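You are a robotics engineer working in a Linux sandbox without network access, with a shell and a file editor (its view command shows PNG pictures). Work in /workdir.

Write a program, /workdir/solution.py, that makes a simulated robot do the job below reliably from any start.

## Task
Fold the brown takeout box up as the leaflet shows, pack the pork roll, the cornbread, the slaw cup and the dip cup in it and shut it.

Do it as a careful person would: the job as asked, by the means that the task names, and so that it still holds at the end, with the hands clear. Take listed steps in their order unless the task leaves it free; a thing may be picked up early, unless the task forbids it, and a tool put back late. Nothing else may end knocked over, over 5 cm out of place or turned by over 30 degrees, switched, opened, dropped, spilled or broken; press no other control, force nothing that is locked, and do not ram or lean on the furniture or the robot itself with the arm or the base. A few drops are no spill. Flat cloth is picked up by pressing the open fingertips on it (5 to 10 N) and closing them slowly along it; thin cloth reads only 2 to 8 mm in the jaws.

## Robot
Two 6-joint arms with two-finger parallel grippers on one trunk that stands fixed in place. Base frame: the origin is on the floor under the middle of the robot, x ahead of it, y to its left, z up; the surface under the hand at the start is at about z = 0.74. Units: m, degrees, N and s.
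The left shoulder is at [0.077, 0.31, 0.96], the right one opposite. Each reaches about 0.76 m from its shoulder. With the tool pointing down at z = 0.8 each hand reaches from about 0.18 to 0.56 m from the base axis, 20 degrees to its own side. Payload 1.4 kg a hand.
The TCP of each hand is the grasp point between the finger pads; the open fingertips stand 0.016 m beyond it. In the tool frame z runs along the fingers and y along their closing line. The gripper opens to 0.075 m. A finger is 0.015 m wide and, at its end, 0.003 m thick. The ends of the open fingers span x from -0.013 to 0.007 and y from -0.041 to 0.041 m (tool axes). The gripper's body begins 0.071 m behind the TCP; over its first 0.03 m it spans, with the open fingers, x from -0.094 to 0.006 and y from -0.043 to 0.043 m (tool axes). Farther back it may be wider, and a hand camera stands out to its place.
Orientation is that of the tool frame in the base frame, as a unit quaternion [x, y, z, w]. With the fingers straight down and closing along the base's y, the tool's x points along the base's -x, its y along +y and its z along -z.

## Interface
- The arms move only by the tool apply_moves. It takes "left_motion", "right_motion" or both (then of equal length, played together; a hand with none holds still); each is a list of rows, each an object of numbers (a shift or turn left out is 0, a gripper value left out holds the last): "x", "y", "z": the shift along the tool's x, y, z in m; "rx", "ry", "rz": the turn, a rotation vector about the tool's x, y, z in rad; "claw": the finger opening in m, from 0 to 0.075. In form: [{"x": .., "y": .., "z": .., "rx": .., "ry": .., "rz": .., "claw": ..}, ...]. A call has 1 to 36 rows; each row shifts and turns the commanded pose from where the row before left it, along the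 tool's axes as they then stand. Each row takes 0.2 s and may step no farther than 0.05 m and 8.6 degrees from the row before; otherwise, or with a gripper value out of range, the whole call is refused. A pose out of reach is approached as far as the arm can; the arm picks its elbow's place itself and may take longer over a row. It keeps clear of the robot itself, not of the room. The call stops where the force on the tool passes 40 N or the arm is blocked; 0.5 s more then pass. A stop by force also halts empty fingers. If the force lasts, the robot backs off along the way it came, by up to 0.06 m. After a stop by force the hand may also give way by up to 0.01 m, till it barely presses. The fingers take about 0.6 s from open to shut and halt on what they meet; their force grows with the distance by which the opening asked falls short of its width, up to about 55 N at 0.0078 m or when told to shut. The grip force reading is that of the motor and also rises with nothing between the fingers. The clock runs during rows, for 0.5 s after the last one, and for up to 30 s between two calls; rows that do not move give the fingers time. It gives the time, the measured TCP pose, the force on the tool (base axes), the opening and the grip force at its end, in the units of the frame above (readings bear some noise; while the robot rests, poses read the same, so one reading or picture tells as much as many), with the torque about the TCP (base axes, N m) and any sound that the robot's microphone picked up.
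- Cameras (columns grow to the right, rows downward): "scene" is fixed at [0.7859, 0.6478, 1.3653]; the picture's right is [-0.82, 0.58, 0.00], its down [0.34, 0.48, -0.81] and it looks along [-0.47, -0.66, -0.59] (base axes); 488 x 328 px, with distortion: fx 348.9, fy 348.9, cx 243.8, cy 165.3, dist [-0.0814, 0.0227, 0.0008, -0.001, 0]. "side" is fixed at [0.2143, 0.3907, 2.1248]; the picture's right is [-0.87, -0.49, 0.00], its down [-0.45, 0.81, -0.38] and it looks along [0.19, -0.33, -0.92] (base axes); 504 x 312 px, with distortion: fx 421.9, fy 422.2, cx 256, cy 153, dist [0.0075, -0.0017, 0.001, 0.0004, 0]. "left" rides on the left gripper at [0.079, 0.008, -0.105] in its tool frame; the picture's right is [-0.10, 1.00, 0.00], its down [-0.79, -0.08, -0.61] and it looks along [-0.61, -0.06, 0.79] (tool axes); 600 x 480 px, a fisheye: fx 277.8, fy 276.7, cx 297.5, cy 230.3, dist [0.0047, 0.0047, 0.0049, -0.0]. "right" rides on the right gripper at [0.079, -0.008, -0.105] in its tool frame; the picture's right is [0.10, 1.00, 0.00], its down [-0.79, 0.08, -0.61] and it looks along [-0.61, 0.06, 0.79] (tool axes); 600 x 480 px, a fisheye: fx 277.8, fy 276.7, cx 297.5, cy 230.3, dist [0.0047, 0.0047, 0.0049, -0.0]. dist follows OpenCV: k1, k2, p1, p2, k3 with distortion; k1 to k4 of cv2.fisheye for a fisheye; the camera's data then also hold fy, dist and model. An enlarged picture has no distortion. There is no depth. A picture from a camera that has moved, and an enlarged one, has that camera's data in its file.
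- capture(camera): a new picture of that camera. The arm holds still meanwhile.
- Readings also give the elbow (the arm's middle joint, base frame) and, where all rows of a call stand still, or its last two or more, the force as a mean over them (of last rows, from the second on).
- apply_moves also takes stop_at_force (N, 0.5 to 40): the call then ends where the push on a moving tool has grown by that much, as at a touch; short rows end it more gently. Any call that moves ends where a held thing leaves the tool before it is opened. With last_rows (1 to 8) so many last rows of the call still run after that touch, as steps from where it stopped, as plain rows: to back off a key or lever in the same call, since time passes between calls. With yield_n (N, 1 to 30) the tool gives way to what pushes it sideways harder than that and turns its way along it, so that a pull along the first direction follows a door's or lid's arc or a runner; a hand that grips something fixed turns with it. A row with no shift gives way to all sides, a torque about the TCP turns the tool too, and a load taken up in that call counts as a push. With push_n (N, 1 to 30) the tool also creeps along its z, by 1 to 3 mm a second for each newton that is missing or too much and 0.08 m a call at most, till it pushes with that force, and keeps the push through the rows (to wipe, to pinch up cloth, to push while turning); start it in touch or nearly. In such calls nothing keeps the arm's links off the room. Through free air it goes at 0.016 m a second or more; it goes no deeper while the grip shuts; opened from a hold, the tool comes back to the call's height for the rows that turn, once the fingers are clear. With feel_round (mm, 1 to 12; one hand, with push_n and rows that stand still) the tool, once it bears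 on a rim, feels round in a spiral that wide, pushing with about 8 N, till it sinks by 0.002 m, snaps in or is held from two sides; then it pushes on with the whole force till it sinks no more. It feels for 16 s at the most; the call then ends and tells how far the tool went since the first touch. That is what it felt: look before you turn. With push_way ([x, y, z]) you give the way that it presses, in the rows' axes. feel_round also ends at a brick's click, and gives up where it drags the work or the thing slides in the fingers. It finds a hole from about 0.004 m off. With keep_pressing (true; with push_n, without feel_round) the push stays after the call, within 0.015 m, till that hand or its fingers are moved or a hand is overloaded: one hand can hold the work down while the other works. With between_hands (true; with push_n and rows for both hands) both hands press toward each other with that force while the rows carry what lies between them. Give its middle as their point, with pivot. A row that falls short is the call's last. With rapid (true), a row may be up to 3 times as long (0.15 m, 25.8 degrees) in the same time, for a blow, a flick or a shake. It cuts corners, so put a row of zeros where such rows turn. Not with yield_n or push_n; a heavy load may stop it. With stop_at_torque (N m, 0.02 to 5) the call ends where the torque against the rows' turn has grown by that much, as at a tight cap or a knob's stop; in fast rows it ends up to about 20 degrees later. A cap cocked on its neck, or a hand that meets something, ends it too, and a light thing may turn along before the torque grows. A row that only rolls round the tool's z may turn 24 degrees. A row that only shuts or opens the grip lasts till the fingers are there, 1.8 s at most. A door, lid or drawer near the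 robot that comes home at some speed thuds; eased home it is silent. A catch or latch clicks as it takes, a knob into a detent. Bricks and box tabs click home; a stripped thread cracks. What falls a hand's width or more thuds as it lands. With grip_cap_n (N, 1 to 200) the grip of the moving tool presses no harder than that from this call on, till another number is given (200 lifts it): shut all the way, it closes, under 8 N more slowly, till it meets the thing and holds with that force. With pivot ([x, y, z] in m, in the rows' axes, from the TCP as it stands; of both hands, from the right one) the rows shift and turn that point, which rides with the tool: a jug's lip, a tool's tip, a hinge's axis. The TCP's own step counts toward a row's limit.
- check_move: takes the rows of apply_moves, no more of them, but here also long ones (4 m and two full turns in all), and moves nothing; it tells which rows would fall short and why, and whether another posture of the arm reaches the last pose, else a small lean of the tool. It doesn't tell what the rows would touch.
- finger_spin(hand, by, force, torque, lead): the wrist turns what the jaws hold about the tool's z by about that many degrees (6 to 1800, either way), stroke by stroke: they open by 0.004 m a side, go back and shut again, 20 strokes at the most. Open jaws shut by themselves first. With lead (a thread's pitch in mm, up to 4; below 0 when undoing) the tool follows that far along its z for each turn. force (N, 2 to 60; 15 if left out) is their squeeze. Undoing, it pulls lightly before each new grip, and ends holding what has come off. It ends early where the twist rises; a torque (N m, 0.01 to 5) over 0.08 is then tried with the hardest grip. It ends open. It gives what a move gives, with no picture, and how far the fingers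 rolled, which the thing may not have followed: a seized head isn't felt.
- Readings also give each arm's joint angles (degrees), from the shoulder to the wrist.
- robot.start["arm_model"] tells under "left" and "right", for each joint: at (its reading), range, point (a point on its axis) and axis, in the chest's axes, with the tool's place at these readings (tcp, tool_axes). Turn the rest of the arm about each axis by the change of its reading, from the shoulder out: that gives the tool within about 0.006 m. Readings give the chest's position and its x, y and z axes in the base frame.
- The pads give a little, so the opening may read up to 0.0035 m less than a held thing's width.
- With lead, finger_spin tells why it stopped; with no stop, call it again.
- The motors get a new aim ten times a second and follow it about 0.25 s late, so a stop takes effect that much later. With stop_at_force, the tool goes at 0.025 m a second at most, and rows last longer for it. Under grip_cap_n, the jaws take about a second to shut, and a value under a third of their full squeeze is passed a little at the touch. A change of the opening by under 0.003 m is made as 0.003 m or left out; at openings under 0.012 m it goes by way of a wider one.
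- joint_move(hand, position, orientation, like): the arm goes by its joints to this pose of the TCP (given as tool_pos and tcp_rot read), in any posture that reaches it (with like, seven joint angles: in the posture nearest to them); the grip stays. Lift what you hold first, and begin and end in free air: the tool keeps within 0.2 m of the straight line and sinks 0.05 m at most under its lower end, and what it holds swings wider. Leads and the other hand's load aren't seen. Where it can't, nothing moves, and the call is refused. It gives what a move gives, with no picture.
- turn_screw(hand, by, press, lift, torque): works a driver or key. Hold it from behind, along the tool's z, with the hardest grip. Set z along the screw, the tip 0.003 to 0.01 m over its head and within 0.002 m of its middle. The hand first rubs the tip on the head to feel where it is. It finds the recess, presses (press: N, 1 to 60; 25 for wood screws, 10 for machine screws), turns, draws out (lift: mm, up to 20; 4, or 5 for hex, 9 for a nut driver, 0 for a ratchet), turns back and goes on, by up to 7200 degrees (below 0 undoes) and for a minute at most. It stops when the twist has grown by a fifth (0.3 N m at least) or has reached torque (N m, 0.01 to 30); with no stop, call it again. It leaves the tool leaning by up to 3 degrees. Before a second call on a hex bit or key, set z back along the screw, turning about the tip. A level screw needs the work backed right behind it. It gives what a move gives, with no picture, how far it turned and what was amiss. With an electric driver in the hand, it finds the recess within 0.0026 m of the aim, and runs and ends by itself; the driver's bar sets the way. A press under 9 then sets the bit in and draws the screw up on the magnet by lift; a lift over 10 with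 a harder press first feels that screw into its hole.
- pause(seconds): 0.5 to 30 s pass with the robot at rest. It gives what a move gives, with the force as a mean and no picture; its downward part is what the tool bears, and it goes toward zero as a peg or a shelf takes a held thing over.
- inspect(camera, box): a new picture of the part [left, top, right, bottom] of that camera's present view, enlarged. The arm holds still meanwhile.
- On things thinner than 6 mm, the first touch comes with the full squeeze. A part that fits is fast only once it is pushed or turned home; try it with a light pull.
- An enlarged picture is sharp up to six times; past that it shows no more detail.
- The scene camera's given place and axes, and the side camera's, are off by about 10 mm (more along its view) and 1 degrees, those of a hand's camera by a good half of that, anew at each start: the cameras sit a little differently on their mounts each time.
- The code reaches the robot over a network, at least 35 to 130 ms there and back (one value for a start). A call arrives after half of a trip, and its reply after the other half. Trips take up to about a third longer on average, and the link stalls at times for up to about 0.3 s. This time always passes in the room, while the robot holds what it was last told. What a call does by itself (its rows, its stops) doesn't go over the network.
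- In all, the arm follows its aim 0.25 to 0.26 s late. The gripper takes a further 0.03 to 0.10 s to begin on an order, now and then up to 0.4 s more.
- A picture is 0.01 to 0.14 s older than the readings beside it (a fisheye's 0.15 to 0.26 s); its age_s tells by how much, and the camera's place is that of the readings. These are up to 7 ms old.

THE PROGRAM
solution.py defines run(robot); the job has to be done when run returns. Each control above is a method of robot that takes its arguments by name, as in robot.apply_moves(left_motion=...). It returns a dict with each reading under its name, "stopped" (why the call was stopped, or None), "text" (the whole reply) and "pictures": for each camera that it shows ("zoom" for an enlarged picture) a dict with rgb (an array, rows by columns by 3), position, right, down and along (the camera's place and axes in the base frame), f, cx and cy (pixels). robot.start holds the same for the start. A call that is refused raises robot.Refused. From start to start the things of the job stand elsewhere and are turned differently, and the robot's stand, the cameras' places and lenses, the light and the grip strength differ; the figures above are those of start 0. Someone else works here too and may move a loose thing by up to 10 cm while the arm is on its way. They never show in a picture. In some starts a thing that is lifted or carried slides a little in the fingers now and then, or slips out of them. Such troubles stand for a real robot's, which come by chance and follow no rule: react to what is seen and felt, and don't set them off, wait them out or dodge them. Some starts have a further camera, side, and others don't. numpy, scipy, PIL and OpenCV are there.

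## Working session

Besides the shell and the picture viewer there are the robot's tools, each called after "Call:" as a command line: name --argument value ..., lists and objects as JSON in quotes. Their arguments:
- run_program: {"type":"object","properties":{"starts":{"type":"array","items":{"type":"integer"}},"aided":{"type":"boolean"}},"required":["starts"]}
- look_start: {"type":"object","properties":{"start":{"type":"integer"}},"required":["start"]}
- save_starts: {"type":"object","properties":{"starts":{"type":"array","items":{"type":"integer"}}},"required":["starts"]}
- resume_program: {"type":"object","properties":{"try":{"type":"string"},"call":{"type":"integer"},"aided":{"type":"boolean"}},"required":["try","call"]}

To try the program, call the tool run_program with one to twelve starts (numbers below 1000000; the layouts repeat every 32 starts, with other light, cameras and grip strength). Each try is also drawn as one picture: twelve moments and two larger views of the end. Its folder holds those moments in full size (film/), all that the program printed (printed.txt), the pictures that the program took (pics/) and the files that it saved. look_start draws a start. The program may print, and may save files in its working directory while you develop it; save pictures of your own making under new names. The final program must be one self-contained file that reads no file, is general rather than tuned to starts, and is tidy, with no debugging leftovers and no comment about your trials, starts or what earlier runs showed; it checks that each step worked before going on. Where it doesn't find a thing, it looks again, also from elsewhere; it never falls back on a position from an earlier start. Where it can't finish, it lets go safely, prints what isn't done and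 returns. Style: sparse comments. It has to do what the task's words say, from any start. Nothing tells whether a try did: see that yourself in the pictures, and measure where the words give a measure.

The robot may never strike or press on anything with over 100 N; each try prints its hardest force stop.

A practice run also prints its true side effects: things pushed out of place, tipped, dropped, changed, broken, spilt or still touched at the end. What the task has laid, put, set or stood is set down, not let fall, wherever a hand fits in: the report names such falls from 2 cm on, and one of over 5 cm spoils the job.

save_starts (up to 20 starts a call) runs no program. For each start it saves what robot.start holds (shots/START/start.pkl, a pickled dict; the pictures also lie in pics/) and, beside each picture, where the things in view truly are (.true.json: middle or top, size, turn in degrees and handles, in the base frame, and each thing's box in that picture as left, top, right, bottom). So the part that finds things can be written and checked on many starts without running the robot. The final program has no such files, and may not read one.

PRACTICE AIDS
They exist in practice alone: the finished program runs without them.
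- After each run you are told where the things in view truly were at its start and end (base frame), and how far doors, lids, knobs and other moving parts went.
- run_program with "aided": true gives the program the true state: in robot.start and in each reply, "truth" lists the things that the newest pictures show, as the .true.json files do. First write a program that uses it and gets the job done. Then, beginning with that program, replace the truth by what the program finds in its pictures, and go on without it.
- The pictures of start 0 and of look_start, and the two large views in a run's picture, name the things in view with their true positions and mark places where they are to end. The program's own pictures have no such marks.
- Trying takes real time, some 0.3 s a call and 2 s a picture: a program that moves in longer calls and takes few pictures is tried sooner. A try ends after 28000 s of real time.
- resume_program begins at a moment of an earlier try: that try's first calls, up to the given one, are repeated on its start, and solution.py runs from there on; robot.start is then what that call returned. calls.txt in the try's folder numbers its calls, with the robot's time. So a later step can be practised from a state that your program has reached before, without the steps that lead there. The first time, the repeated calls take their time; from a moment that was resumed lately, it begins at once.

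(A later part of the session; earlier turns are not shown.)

```bash
cd /workdir && cat dbg/dbg.py nt.py lg.sh build.py
```

```text
import pickle, time, sys, traceback, resource
np.set_printoptions(suppress=True, linewidth=220, precision=1)
LOG = None
TAP = None
def log(*a):
    global LOG
    LOG = LOG or open('log.txt', 'w')
    print(re.sub(r' +', ' ', ' '.join(str(x) for x in a)).replace('[ ', '['), file=LOG, flush=True)
LONG = {'back wall': 'back', 'right back ear': 'near back ear', 'right side': 'near', 'left back ear': 'far back ear', 'lid': 'lid', 'left side': 'far', 'right lid wing': 'near wing', 'front wall': 'front',
        'left lid wing': 'far wing', 'right front ear': 'near front ear', 'wall top': 'top', 'inner wall': 'inner', 'left front ear': 'far front ear', 'lid flap': 'flap'}
def abbr(n): return ''.join(w[0] for w in n.split()) if ' ' in n else n
class Tap:
    def __init__(s, robot, n=0):
        s.r, s.start, s.Refused, s.n, s.t = robot, robot.start, robot.Refused, n, 0
        s.now, s.known, s.off, s.last = {}, {}, None, robot.start
        s.take(robot.start, True)
        for p in s.start.get('pictures', {}).values(): p['call'] = 0
    def take(s, r, moved):
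        if moved: s.now = {}
        for t in r.get('truth') or []:
            if t['name'] == 'brown takeout box': s.now['box'] = (*t['centre'][:2], t['yaw'], t['tilt'])
            elif 'now' in t: s.now[LONG[t['name'][18:]]] = t['now']
            elif t['name'] in Food.KINDS: s.now[t['name']] = (*t['centre'], t['yaw'], t['tilt'])
        s.known.update(s.now)
    def __getattr__(s, name):
        def call(**kw):
            try: r = getattr(s.r, name)(**kw)
            except s.Refused as e:
                log('REFUSED', name, e); raise
            s.n += 1; s.last = r; s.t = r.get('t', s.t)
            s.take(r, name not in ('capture', 'inspect'))
            for p in (r.get('pictures') or {}).values(): p['call'] = s.n
            if name not in ('capture', 'inspect'):
                x = ' | '.join(l for l in r['text'].split('\n') if not l.startswith(('t:', 'left_', 'right_', 'left joints', 'right joints', 'chest', 'stops so far', 'truth')))[:330]
                if r.get('stopped') or 'heard' in x or 'out of reach' in x or name == 'joint_move': log('  !!', s.n, name, x)
            return r
        return call
def tstr(name=None):
    o = TAP.now; b = o.get('box')
    out = f"<{b[0]*1000:.0f} {b[1]*1000:.0f} {b[2] % 360:.0f}{' t%d' % b[3] if b[3] else ''}> " if b else ''
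    keys = [k for k in NAMES if k in o and (k in name if isinstance(name, (list, tuple)) else k == name if name else abs(o[k]) > 1.6)]
    return out + ' '.join(f'{abbr(k)}={o[k]:.0f}' for k in keys)
def fstr(name):
    f = TAP.now.get(name)
    return '<%.0f %.0f %.0f %.0f t%.0f>' % (f[0] * 1000, f[1] * 1000, f[2] * 1000, f[3], f[4]) if f else '<?>'
def say(arm, t, tip, slid):
    names = CHAIN if t.name == 'inner' else ['back', 'lid'] if t.name == 'lid' else ['back', 'lid', 'flap'] if isinstance(t, Cage) else [t.name]
    rel = {'near': ['near front ear'], 'far': ['far front ear']}.get(t.name, [t.name.split()[0]] if 'ear' in t.name.split() else ['back', 'lid'] if 'wing' in t.name else [])
    log('    ', TAP.n, abbr(t.name), ' '.join('%.0f' % t.box.angles[n] for n in names), 'err', np.round((arm.pos - tip) @ t.box.R * 1000).astype(int), 'pin', np.round((slid @ t.box.R * 1000)[:2]).astype(int), tstr(list(names) + rel))
def st(tag, p, a):
    c, Q = a.pose(a.q); w = a.width; s = np.sign(Q[:, 1] @ p.M[:, 0]); d = Q[:, 1] * s * (w / 2 + 0.001)
    O = p.box.bent({p.name: 0}).hinge(p.name)[0]; c = c + Q[:, 0] * p.corner
    f = lambda v: '(%.1f %.1f)' % tuple(((v - O) @ p.M * 1000)[::2])
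    log('    ', TAP.n, tag, 'A', f(c - d), 'B', f(c + d), 'phi %.1f' % np.degrees(np.arcsin(unit(d)[2])), 'w %.1f' % (w * 1e3), 'sq', a.squeeze, tstr(CHAIN if p.name == 'top' else p.name))
class Pk(pickle.Pickler):
    def persistent_id(s, o):
        if isinstance(o, type) and globals().get(o.__name__) is o and o.__module__ == Box.__module__: return o.__name__
        if o is TAP and o is not None: return 'TAP'
class Un(pickle.Unpickler):
    def persistent_load(s, k): return globals()[k]
NOTES = None
def note(kind, **data):
    global NOTES
    NOTES = NOTES or open('notes.pkl', 'wb')
    if 'shots' in data: data['shots'] = [(*s.args, {k: v for k, v in s.lens.items() if k != 'rgb'}) for s in data['shots']]
    Pk(NOTES).dump(dict(data, kind=kind, call=TAP.n, truth=dict(TAP.now), known=dict(TAP.known), off=TAP.off)); NOTES.flush()
OVERRIDE = True
def true_pose():
    b = TAP.now.get('box')
    return None if b is None or TAP.off is None else vec(*b[:3]) + TAP.off
def judge(cell, seen):
    box, p = cell.box, true_pose()
    if p is None:
        log('  LOOK', TAP.n, seen, box.pose * [1000, 1000, 1], ' '.join('%s=%.0f' % (abbr(k), v) for k, v in box.angles.items() if v)); return seen
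    e = box.pose - p; e[2] = wrap(e[2])
    bad = norm(e[:2]) > 0.008 or abs(e[2]) > 2.5 or not seen
    wrong = [k for k in NAMES if k in TAP.now and abs(TAP.now[k] - box.angles[k]) > 8 and not (k in ('top', 'inner') and box.angles['front'] > 60)]
    log('  LOOK', TAP.n, seen, 'err', e * [1000, 1000, 1], ' '.join('%s=%.0f/%s' % (abbr(k), v, '%.0f' % TAP.now[k] if k in TAP.now else '?') for k, v in box.angles.items() if v or abs(TAP.now.get(k, 0)) > 2), 'WRONG' * bool(bad or wrong), wrong or '')
    if OVERRIDE:
        if bad: box.set(*p)
        box.angles.update({k: TAP.now[k] for k in wrong})
        return True
    return seen
def judge_food(cell, name, found, near, spread, floor):
    f = TAP.now.get(name)
    if TAP.off is None and 'box' in TAP.known:
        TAP.off = cell.box.pose - TAP.known['box'][:3]; TAP.off[2] = wrap(TAP.off[2]); log('  off', TAP.off * [1000, 1000, 1])
    if f is None:
        log('  FOOD', TAP.n, name, found and found.pose * [1000, 1000, 1], found and '%.2f %.0f' % found.fit); return found
    true = Food(name, *(vec(*f[:2]) + TAP.off[:2]), f[3], floor)
    there = (np.abs(true.c - near)[:2] < spread).all()
    e = None
    if found:
        e = found.pose - true.pose; per = true.turns()[1]; e[2] = 0 if true.round else (e[2] + per / 2) % per - per / 2
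    bad = there != bool(found) and (not found or norm(e[:2]) > 0.015) or found and (norm(e[:2]) > 0.015 or abs(e[2]) > 10)
    log('  FOOD', TAP.n, name, 'err', None if e is None else e * [1000, 1000, 1], found and '%.2f %.0f' % found.fit, 'WRONG' * bool(bad), '' if there else 'not there')
    return (true if there else None) if bad and OVERRIDE else found
class Halt(Exception): pass
HALT = lambda job, step: False
def checkpoint(job, step):
    log('== %s (try %d) call %d t %.0f cpu %.0f' % (step, job.tries[step] + 1, TAP.n, TAP.t, time.process_time()), job.box.pose * [1000, 1000, 1])
    with open('ck_%d.pkl' % TAP.n, 'wb') as f:
        pics = job.lenses; job.lenses = {k: dict(p, rgb=np.broadcast_to(np.uint8(0), p['rgb'].shape).shape) for k, p in pics.items()}
        Pk(f).dump((job, TAP.n, TAP.off, TAP.known, RANDOM.bit_generator.state)); job.lenses = pics
    if HALT(job, step): raise Halt()
def load_job(path):
    job, TAP.n, TAP.off, TAP.known, RANDOM.bit_generator.state = Un(open(path, 'rb')).load()
    job.lenses = {k: dict(p, rgb=np.zeros(p['rgb'], np.uint8)) for k, p in job.lenses.items()}
    return job
RESUME = None
EXTRA = None
_print = print
def print(*a, **k):
    if 'file' not in k: log('PRINT', *a)
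    _print(*a, **k)
def run(robot):
    global TAP
    TAP = Tap(robot)
    job = load_job(RESUME) if RESUME else Job(TAP)
    try:
        try:
            if not RESUME: job.survey()
            EXTRA(job) if EXTRA else job.work()
        except (Failed, robot.Refused) as reason:
            print(f'Stopped: {reason}. Not done: {", ".join(job.left())}.')
            job.free_hands()
    except Halt: pass
    except Exception: log(traceback.format_exc())
    log('END call', TAP.n, 't', TAP.t, 'cpu %.0f' % time.process_time(), 'mem', resource.getrusage(0).ru_maxrss // 1024, ' '.join('%s=%.0f' % (abbr(k), TAP.known[k]) for k in NAMES if k in TAP.known))
import sys, os, pickle, time, json, glob
os.environ['OMP_NUM_THREADS']='1'; os.environ['OPENBLAS_NUM_THREADS']='1'
sys.path.insert(0,'/workdir')
import build
open('/workdir/mock_src.py','w').write(build.dev()); exec(compile(build.dev(),'/workdir/mock_src.py','exec'))
from PIL import Image
from mont import mont
print=_print
QUIET=[]
def log(*a): QUIET.append(' '.join(map(str,a)))
def notes(run,kind=None):
    f=open(f'/workdir/runs/{run}/notes.pkl','rb')
    while True:
        try: n=Un(f).load()
        except EOFError: return
        if kind is None or n['kind'] in kind: n['run']=run; yield n
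import functools
@functools.cache
def picmap(run):
    calls=[int(l.split()[0]) for l in open(f'/workdir/runs/{run}/calls.txt') if 'capture' in l or 'inspect' in l]
    fs=sorted([f for f in glob.glob(f'/workdir/runs/{run}/pics/*.png') if '/000_' not in f],key=lambda f:int(os.path.basename(f).split('_')[0]))
    return dict(zip(calls[::-1],fs[::-1]))
def pic(run,call): return np.array(Image.open(picmap(run)[call]).convert('RGB'))
def crop(sh,things,P,k=3,half=110):
    im=overlay(sh,things,k); u,v=(sh.uv(P)*k).astype(int)
    return cv2.getRectSubPix(im,(2*half,2*half),(float(u),float(v)))
def shots_of(n): return [Shot(dict(lens,rgb=pic(n['run'],call)),pose,doubt,gains,balls,TRUNK) for call,pose,doubt,gains,balls,lens in n['shots']]
def overlay(shot,things,k=2):
    im=np.uint8(shot.lens['rgb']*np.where(shot.hidden.repeat(6,0).repeat(6,1)[:shot.rgb.shape[0],:shot.rgb.shape[1],None],0.6,1)); im=cv2.resize(im,None,fx=k,fy=k,interpolation=cv2.INTER_CUBIC)
    for t,col in things:
        if isinstance(t,Box): P,N,hid,_=t.edges(shot.eye); P=P[~hid]
        elif isinstance(t,Food): P=t.w(t.corners())
        else: P=t
        for u,v in shot.uv(P): cv2.circle(im,(int((u+.5)*k),int((v+.5)*k)),1,col,-1)
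    return im
#!/bin/bash
# lg.sh run start : log without the bulky lines
grep -vE '^ (tips|misfit|fixed|table|blank|\[)' runs/$1_start$2/log.txt | cut -c1-${3:-200}
#!/usr/bin/env python3
# build.py dev [tail text from stdin] | final
import sys, glob, re
src = ''.join(open(f).read() for f in sorted(glob.glob('/workdir/src/?_*.py')))
def dev(tail=''): return src + open('/workdir/dbg/dbg.py').read() + tail
def final(): return ''.join(l for l in src.splitlines(True) if not l.rstrip().endswith('#D'))
if __name__ == '__main__':
    text = final() if sys.argv[1] == 'final' else dev(' '.join(sys.argv[2:]).replace('\\n', '\n') + '\n')
    compile(text, 'solution.py', 'exec')
    open('/workdir/solution.py', 'w').write(text); print(len(text.splitlines()), 'lines')
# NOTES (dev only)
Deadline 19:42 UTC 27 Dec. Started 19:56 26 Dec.
```

```bash
cd /workdir && ./lg.sh 087 17 170 | head -230
```

```text
 off [9.1 -0.4 0.6]
 FOOD 46 cornbread err [-1.5 -0.4 0.9] 0.87 302 
 FOOD 46 slaw cup err [-1.7 -0.7 0. ] 0.60 224 
 FOOD 46 dip cup err None None WRONG 
 FOOD 46 pork roll err [-3.7 -0.1 -0.5] 0.75 340 
== near (try 1) call 46 t 68 cpu 10 [421.1 -213.4 175.6]
 nip 0.83 near right level -2.0 top 34 [0. -0.1 -1. ] [0. -1. 0.1]
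 glance right 47 0.53 48 [1. 0.3 1. ]
 51 press A (-11.4 0.5) B (65.6 -2.5) phi -2.2 w 75.0 sq 0.0 <412 -213 175> near=0
 52 close A (-4.3 -0.3) B (56.1 -2.6) phi -2.2 w 58.5 sq 3.9 <410 -213 176> near=0
 53 top A (-4.0 0.5) B (43.7 32.0) phi 33.5 w 55.2 sq 3.5 <410 -213 176> near=41
 fit 0.45 369
 fit 0.45 369
 LOOK 57 False err [2. 0. -1.] near=10/16 WRONG 
 nip 0.83 near right level -2.0 top 34 [0. -0.1 -1. ] [0. -1. 0.1]
 glance right 50 0.56 51 [0.6 0.1 1.3]
 63 press A (-12.4 -0.2) B (64.6 -1.7) phi -1.2 w 75.0 sq 0.1 <410 -213 176> near=16
 64 close A (-6.8 0.2) B (52.9 -0.9) phi -1.1 w 57.7 sq 3.9 <410 -213 176> near=17
 65 top A (-7.0 1.0) B (39.2 31.8) phi 33.7 w 53.5 sq 0.0 <410 -213 176> near=56
 fit 0.46 365
 fit 0.46 366
 LOOK 69 False err [0. 0. 0.] near=10/25 WRONG ['near']
 pair 0.83 near left z [-0.1 0.5 -0.9] x [0.2 -0.9 -0.5] pin [-40. 0.] [-0. -0.8 -0.6]
 pin right [2.6 -2.6 -3.2]
 glance left 53 0.55 53 [0.5 0.1 0.5]
 78 near 25 err [-7 2 2] pin [2 -1] <410 -213 176> near=25 nfe=-0
 79 near 44 err [6 1 -4] pin [1 -1] <410 -213 176> near=34 nfe=-0
 80 near 44 err [0 1 2] pin [2 -1] <410 -213 176> near=42 nfe=-0
 81 near 62 err [4 1 2] pin [1 -1] <410 -213 176> near=56 nfe=-0
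 82 near 80 err [-3 2 6] pin [2 -1] <410 -213 176> near=82 nfe=-0
 83 near 99 err [-6 2 4] pin [2 -2] <410 -213 176> near=104 nfe=-0
 84 near 118 err [5 1 1] pin [1 -1] <411 -213 176> near=110 nfe=-0
 85 near 136 err [2 1 -2] pin [1 -1] <411 -213 176> near=135 nfe=-1
 crease short 1.0 a 135.2 sunk 0.0 [0.1 0. 5.6] <411 -213 176> near=135
 crease short 0.9 a 140.0 sunk 0.0 [0.3 -0. 11.2] <411 -213 176> near=139
 crease short 0.4 a 145.5 sunk 0.0 [0.4 -0. 15. ] <411 -213 176> near=143
 crease short 0.5 a 148.9 sunk 3.3 [0.3 0. 15. ] <411 -213 176> near=146
 crease short 1.0 a 149.8 sunk 4.3 [0.4 -0. 14.8] <411 -213 176> near=147
 crease short 1.0 a 150.2 sunk 4.7 [0.5 0. 14.8] <411 -213 176> near=148
 crease short 1.0 a 150.5 sunk 4.9 [0.6 0. 14.7] <411 -213 176> near=148
 crease short 0.8 a 152.4 sunk 6.8 [0.7 -0. 14.7] <411 -213 176> near=150
 crease short 0.7 a 155.8 sunk 10.2 [0.7 0. 14.5] <411 -213 176> near=154
 crease short 0.9 a 159.7 sunk 14.2 [0.7 0. 14.2] <411 -213 176> near=159
 held <411 -213 176> near=159 nbe=-71 nfe=-71
 fit 0.53 646
 LOOK 104 True err [-0.3 0.8 -0.7] near=92/92 nbe=0/-34 nfe=0/-34 WRONG ['near back ear', 'near front ear']
== far (try 1) call 104 t 148 cpu 16 [419.8 -212.6 175.9]
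 try far [370. -230. 180.1] cost 7.23 merit 0.43
 try far [410. -230. 180.1] cost 7.67 merit 0.43
 try far [390. -210. 196.1] cost 8.05 merit 0.70
 carry 0.95 pork roll left [2.1 0. 11.4] [0.2 0. -1. ] [500. 90. -2.5] 0
 FOOD 109 pork roll err [-1.5 -1.2 -0.6] 0.98 91 
 seen [2.2 -1.1 0. ] -0.1
 shut 45.1 3.3 [0.8 0.7 0.8] <495 35 759 -3 t0>
 leg 45.1 3.4 [-1.5 2.9 -8.8] <492 37 768 -3 t1>
 leg 45.1 3.3 [-1.5 0.8 -5.9] <490 90 771 -3 t1>
 down 45.1 [-0. -1.2 0.1] <493 90 759 -3 t0>
 move 1.00 right 1 [419.8 -212.6 175.9] [390. -210. 196.1]
 glance right 92 0.63 92 [-2.2 -0.3 1.5]
 left [-12.4 4.4 0. ] 20.2 <411 -213 176> near=92 nbe=-34 nfe=-34
 left [8.4 -0.9 0. ] -0.0 <402 -209 178> near=91 nbe=-34 nfe=-34
 left [-2.6 0.6 0. ] -0.7 <408 -209 178> near=91 nbe=-34 nfe=-34
 fit 0.63 682
 LOOK 137 True err [-0.6 0.7 -0.3] near=91/91 nbe=-34/-34 nfe=-34/-34 
 move 1.00 right 1 [416.5 -208.7 -181.7] [390. -210. 196.1]
 glance right 87 0.61 90 [-1.5 -0.6 0.7]
 left [-11.2 0.6 0. ] 17.8 <408 -209 178> near=91 nbe=-34 nfe=-34
 left [8.2 1.3 0. ] -0.4 <401 -209 180> near=91 nbe=-34 nfe=-34
 left [-10.7 -2. 0. ] -0.7 <414 -206 179> near=91 nbe=-34 nfe=-34
 left [4.1 1.2 0. ] 0.2 <405 -207 179> near=91 nbe=-34 nfe=-34
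 fit 0.63 678
 LOOK 152 True err [-0.5 0.8 -0.5] near=91/91 nbe=-34/-34 nfe=-34/-34 
 move 1.00 right 1 [413.7 -206.6 -180.9] [390. -210. 196.1]
 glance right 91 0.59 93 [-2.5 -0.7 1. ]
 left [-9. -1.5 0. ] 17.0 <405 -207 179> near=91 nbe=-34 nfe=-34
 left [4.4 -0.3 0. ] 0.2 <402 -207 180> near=91 nbe=-34 nfe=-34
 fit 0.63 683
 LOOK 164 True err [-0.4 0.6 -0.5] near=91/91 nbe=-34/-34 nfe=-34/-34 
 move 1.00 right 1 [410.8 -206.8 -179.9] [390. -210. 196.1]
 glance right 85 0.61 88 [-2.6 -1.1 0.8]
 left [-6.9 -1.3 0. ] 16.0 <402 -207 180> near=91 nbe=-34 nfe=-34
 left [3.8 0.6 0. ] 0.3 <398 -207 181> near=91 nbe=-34 nfe=-34
 fit 0.63 684
 LOOK 177 True err [-0.1 0.2 -0.5] near=91/91 nbe=-34/-34 nfe=-34/-34 
 try far [410. -190. 188.1] cost 5.33 merit 0.52
 try far [370. -210. 172.1] cost 5.48 merit 0.52
 try far [370. -210. 188.1] cost 5.63 merit 0.53
 try far [410. -230. 180.1] cost 6.04 merit 0.53
 try far [430. -190. 156.1] cost 6.16 merit 0.60
 move 1.00 right 1 [407. -207.2 -178.9] [430. -190. 156.1]
 glance right 89 0.62 91 [-1.9 -0.9 0.7]
 left [1.8 21.5 0. ] -25.0 <398 -207 181> near=91 nbe=-34 nfe=-34
 left [-9.6 -2.4 0. ] 0.3 <406 -188 175> near=91 nbe=-34 nfe=-34
 left [-1.2 2.5 0. ] 0.1 <402 -189 175> near=91 nbe=-34 nfe=-34
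 fit 0.59 688
 LOOK 191 True err [0.4 -0.7 -0.3] near=90/91 nbe=-34/-34 nfe=-34/-34 
 move 1.00 right 1 [410.5 -190.1 175.3] [430. -190. 156.1]
 glance right 89 0.60 92 [-1.7 -2.2 0.9]
 left [3.4 4.2 0. ] -19.2 <401 -189 175> near=91 nbe=-34 nfe=-34
 left [-2.9 -2.1 0. ] -0.4 <405 -186 174> near=91 nbe=-34 nfe=-34
 fit 0.60 686
 LOOK 204 True err [-0.2 0.6 -0.1] near=90/91 nbe=-34/-34 nfe=-34/-34 
 move 1.00 right 1 [413.9 -185.8 174.5] [430. -190. 156.1]
 glance right 92 0.61 91 [-1.6 -0.6 0.9]
 left [0.6 -0.1 0. ] -18.4 <405 -186 174> near=91 nbe=-34 nfe=-34
 left [-3.1 1.1 0. ] -0.2 <406 -186 174> near=91 nbe=-34 nfe=-34
 fit 0.61 684
 LOOK 217 True err [-0.8 0.9 -0.4] near=91/91 nbe=-34/-34 nfe=-34/-34 
 move 1.00 right 1 [415.3 -185.5 174.2] [430. -190. 156.1]
 glance right 90 0.62 92 [-1.6 -0.4 0.5]
 left [-0.5 -0.4 0. ] -18.1 <407 -186 174> near=91 nbe=-34 nfe=-34
 left [6.8 -3.1 0. ] 0.0 <407 -186 174> near=91 nbe=-34 nfe=-34
 left [-1.3 -1.2 0. ] -0.2 <412 -188 174> near=91 nbe=-34 nfe=-34
 fit 0.61 688
 LOOK 231 True err [-0.7 1.4 -0.4] near=90/91 nbe=-34/-34 nfe=-34/-34 
 nip 0.96 far right level -2.0 top 40 [0. 0. -1.] [0. 1. 0.]
 glance right 70 0.71 75 [-3.8 -0.4 0.7]
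 236 press A (-11.0 0.7) B (66.0 -1.4) phi -1.6 w 75.0 sq 0.2 <413 -188 174> far=0
 237 close A (-6.1 0.6) B (54.7 -1.5) phi -2.0 w 58.8 sq 4.4 <415 -188 174> far=1
 238 top A (-9.6 -0.7) B (33.6 35.0) phi 39.5 w 54.0 sq 0.0 <414 -188 174> far=7
 fit 0.54 337
 LOOK 242 True err [-1.3 0.6 -0.5] near=92/91 nbe=-34/? nfe=-36/-34 far=6/7 
 nip 0.92 far right level -2.4 top 40 [0. 0. -1.] [0. 1. 0.]
 glance right 74 0.69 76 [-4.9 0.1 0.5]
 248 press A (-12.2 0.5) B (64.6 -2.6) phi -2.3 w 74.8 sq 0.1 <414 -188 174> far=7
 249 close A (-5.0 0.3) B (55.8 -1.8) phi -1.9 w 58.8 sq 5.9 <418 -188 174> far=8
 250 top A (-8.3 -1.4) B (34.4 33.6) phi 39.3 w 53.2 sq 0.2 <417 -188 174> far=19
 fit 0.55 338
 LOOK 254 True err [-1.4 0.8 -0.6] near=94/91 nbe=-34/? nfe=-36/-34 far=17/19 
 pair 0.43 far right z [-0.1 -0.5 -0.9] x [-0.2 0.9 -0.5] pin [40. -60.] [-0.1 0.8 -0.6]
 pin left [-0.9 0.8 -5.8]
 glance right 48 0.70 57 [-3.3 -0.8 -0.4]
 264 far 17 err [6 2 1] pin [-4 -2] <417 -188 174> far=22 ffe=0
 265 far 34 err [-3 3 -5] pin [-3 -2] <417 -188 174> far=28 ffe=0
 266 far 34 err [0 3 -2] pin [-3 -3] <417 -188 174> far=33 ffe=0
 267 far 51 err [-5 2 -3] pin [-3 -2] <417 -188 174> far=42 ffe=0
 268 far 51 err [0 3 1] pin [-3 -2] <417 -188 174> far=48 ffe=0
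 269 far 68 err [-3 2 3] pin [-3 -2] <417 -188 174> far=61 ffe=0
 270 far 85 err [2 3 6] pin [-3 -2] <417 -188 174> far=82 ffe=0
 271 far 102 err [6 0 2] pin [-3 -2] <417 -188 174> far=105 ffe=0
 272 far 119 err [-5 -2 0] pin [-3 -2] <417 -188 174> far=110 ffe=0
 273 far 136 err [-6 -2 0] pin [-2 -2] <417 -188 174> far=126 ffe=0
 274 far 136 err [1 -2 -3] pin [-2 -2] <417 -188 174> far=134 ffe=-0
 crease short -0.3 a 136.3 sunk 0.0 [-0. -0. 5.6] <417 -188 174> far=135
 crease short -1.5 a 141.2 sunk 0.0 [-0.1 0. 9.9] <417 -188 174> far=139
 crease short -1.7 a 144.0 sunk 0.0 [-0.4 -0. 10. ] <417 -188 174> far=142
 crease short -1.7 a 144.4 sunk 0.3 [-0.6 -0. 10. ] <417 -188 174> far=142
 crease short -1.6 a 144.6 sunk 0.6 [-0.7 0. 10.1] <417 -188 174> far=142
 crease short -1.7 a 144.8 sunk 0.7 [-0.9 0. 10.1] <417 -188 174> far=142
 crease short -1.5 a 145.0 sunk 0.9 [-1. -0. 10.1] <417 -188 174> far=143
 crease short -1.5 a 145.1 sunk 1.1 [-1.1 -0. 10.1] <417 -188 174> far=143
 crease short -1.6 a 145.2 sunk 1.2 [-1.2 -0. 10.1] <417 -188 174> far=143
 crease short -1.5 a 145.1 sunk 1.1 [-1.4 -0. 10.1] <417 -188 174> far=143
 crease short -1.5 a 145.1 sunk 1.1 [-1.5 0. 10.1] <417 -188 174> far=143
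 held <417 -188 174> near=91 nbe=-34 nfe=-34 far=143 fbe=-19 ffe=-19
 fit 0.65 641
 LOOK 294 True err [-0.3 0.5 -0.8] near=92/91 nbe=-34/-34 nfe=-34/-34 far=85/85 fbe=0/-7 
== far front ear (try 1) call 294 t 403 cpu 55 [424.9 -187.9 173.8]
 try far front ear [410. -190. 188.1] cost 5.15 merit 0.79
 move 1.00 right 1 [424.9 -187.9 173.8] [410. -190. 188.1]
 glance right 86 0.63 92 [-1.7 -0.4 1.1]
 left [-2.4 -1.9 0. ] 14.3 <416 -188 174> near=91 nbe=-34 nfe=-34 far=85 fbe=-7
 left [1. -1.2 0. ] 0.1 <416 -189 174> near=91 nbe=-34 nfe=-34 far=85 fbe=-7
 fit 0.64 709
 LOOK 306 True err [-0.4 1. -0.5] near=91/91 nbe=-34/-34 nfe=-34/-34 far=85/? ffe=0/-7 
 move 1.00 right 1 [424.7 -188.4 -185.9] [410. -190. 188.1]
 glance right 87 0.63 95 [-2. -0.3 1. ]
 left [-2.6 -1.4 0. ] 14.0 <416 -189 174> near=91 nbe=-34 nfe=-34 far=85 fbe=-7
 left [-1.2 -0.8 0. ] 0.9 <416 -189 174> near=91 nbe=-34 nfe=-34 far=85 fbe=-7
 fit 0.63 729
 LOOK 319 True err [-0.2 0.6 -0.3] near=90/91 nbe=-34/-34 nfe=-34/-34 far=85/? ffe=0/-7 
 move 1.00 right 1 [424.9 -188.8 -185.7] [410. -190. 188.1]
 glance right 87 0.63 95 [-2.3 -0.5 1.1]
 left [-2.9 -0.9 0. ] 13.8 <416 -189 174> near=91 nbe=-34 nfe=-34 far=85 fbe=-7
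 left [-1.6 -0.1 0. ] 0.9 <416 -189 174> near=91 nbe=-34 nfe=-34 far=85 fbe=-7
 fit 0.63 730
 LOOK 332 True err [-0.2 0.3 -0.1] near=90/91 nbe=-34/-34 nfe=-34/-34 far=85/? ffe=0/-7 
 move 1.00 right 1 [424.9 -189.1 -185.5] [410. -190. 188.1]
 glance right 88 0.63 94 [-1.8 -1.3 1.1]
 left [-3. -0.6 0. ] 13.6 <417 -189 174> near=91 nbe=-34 nfe=-34 far=85 fbe=-7
 left [-1.3 -0.4 0. ] 0.9 <417 -189 174> near=91 nbe=-34 nfe=-34 far=85 fbe=-7
 fit 0.63 731
 LOOK 345 True err [-1. 0. 0.] near=90/91 nbe=-34/-34 nfe=-34/-34 far=85/? ffe=0/-7 
 pair 0.58 far front ear left z [-0.6 0.2 -0.8] x [0.4 0.9 -0.1] pin [-50. 50.] [0. -0.5 -0.9]
 pin right [2.8 -1.7 -1. ]
 glance left 26 0.57 36 [3.2 0.6 2. ]
 356 ffe 21 err [3 -5 -11] pin [0 0] <417 -190 174> far=85 ffe=17
 357 ffe 43 err [3 -1 -6] pin [0 0] <417 -190 174> far=80 ffe=42
 358 ffe 64 err [0 0 0] pin [0 0] <417 -190 174> far=77 ffe=62
 359 ffe 86 err [-2 1 4] pin [0 -1] <417 -190 174> far=77 ffe=84
 360 ffe 107 err [-5 4 12] pin [0 -1] <417 -190 174> far=77 ffe=108
 361 ffe 129 err [0 -3 -2] pin [1 -2] <417 -190 174> far=77 ffe=122
 362 ffe 150 err [-3 3 7] pin [1 -2] <417 -190 174> far=77 ffe=148
 held <417 -190 174> near=91 nbe=-34 far=77 fbe=-7 ffe=148
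 fit 0.63 733
 LOOK 372 True err [-0.9 -0. -1. ] near=90/91 nbe=-34/-34 nfe=-34/-34 far=75/? ffe=86/83 
== far (try 2) call 372 t 495 cpu 68 [425.3 -189.4 -185.4]
 pair 0.83 far right z [-0.1 -0.3 -0.9] x [0.2 -0.9 0.3] pin [40. -60.] [-0.3 0.1 -0.9]
 pin left [-2.6 -1.1 -2.9]
 glance right 60 0.67 60 [-3.9 -1.6 0.7]
 383 far 83 err [7 1 -9] pin [-2 -1] <417 -189 175> far=88 ffe=83
 384 far 90 err [5 0 -3] pin [-2 -2] <417 -189 175> far=90 ffe=83
 385 far 98 err [1 0 -1] pin [-3 -2] <417 -189 175> far=92 ffe=83
 held <417 -189 175> near=91 nbe=-34 nfe=-34 far=92 fbe=-7 ffe=83
 fit 0.64 711
 LOOK 395 True err [0.1 -0.1 -0.9] near=90/91 nbe=-34/-34 nfe=-34/-34 far=86/? ffe=85/83 
== near front ear (try 1) call 395 t 528 cpu 72 [425.2 -189.5 -185.3]
 try near front ear [430. -190. 156.1] cost 4.64 merit -83.18
 try near front ear [390. -210. 172.1] cost 4.71 merit -83.18
 try near front ear [410. -190. 188.1] cost 4.76 merit -83.18
 try near front ear [470. -190. 172.1] cost 5.08 merit -83.18
 try near front ear [430. -210. 172.1] cost 5.14 merit -83.18
 try near front ear [470. -230. 180.1] cost 5.23 merit -83.18
 try near front ear [510. -210. 172.1] cost 5.23 merit -83.18
 try near front ear [470. -190. 156.1] cost 5.39 merit -83.18
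PRINT Trouble at the step "near front ear": there is no place for the step "near front ear"
 fit 0.57 682
 LOOK 399 True err [0.1 -0. -1. ] near=90/91 nbe=-34/-34 nfe=96/-34 far=86/? ffe=86/83 WRONG ['near front ear']
 FOOD 403 cornbread err None None WRONG 
 FOOD 407 slaw cup err None None WRONG 
 FOOD 411 dip cup err None None WRONG 
 FOOD 415 pork roll err [-1.6 1.6 1.1] 0.80 171 
== near front ear (try 2) call 415 t 528 cpu 75 [425.2 -189.4 -185.4]
 try near front ear [430. -190. 156.1] cost 4.64 merit -83.18
 try near front ear [390. -210. 172.1] cost 4.71 merit -83.18
 try near front ear [410. -190. 188.1] cost 4.76 merit -83.18
 try near front ear [470. -190. 172.1] cost 5.08 merit -83.18
 try near front ear [430. -210. 172.1] cost 5.14 merit -83.18
 try near front ear [470. -230. 180.1] cost 5.23 merit -83.18
 try near front ear [510. -210. 172.1] cost 5.23 merit -83.18
```

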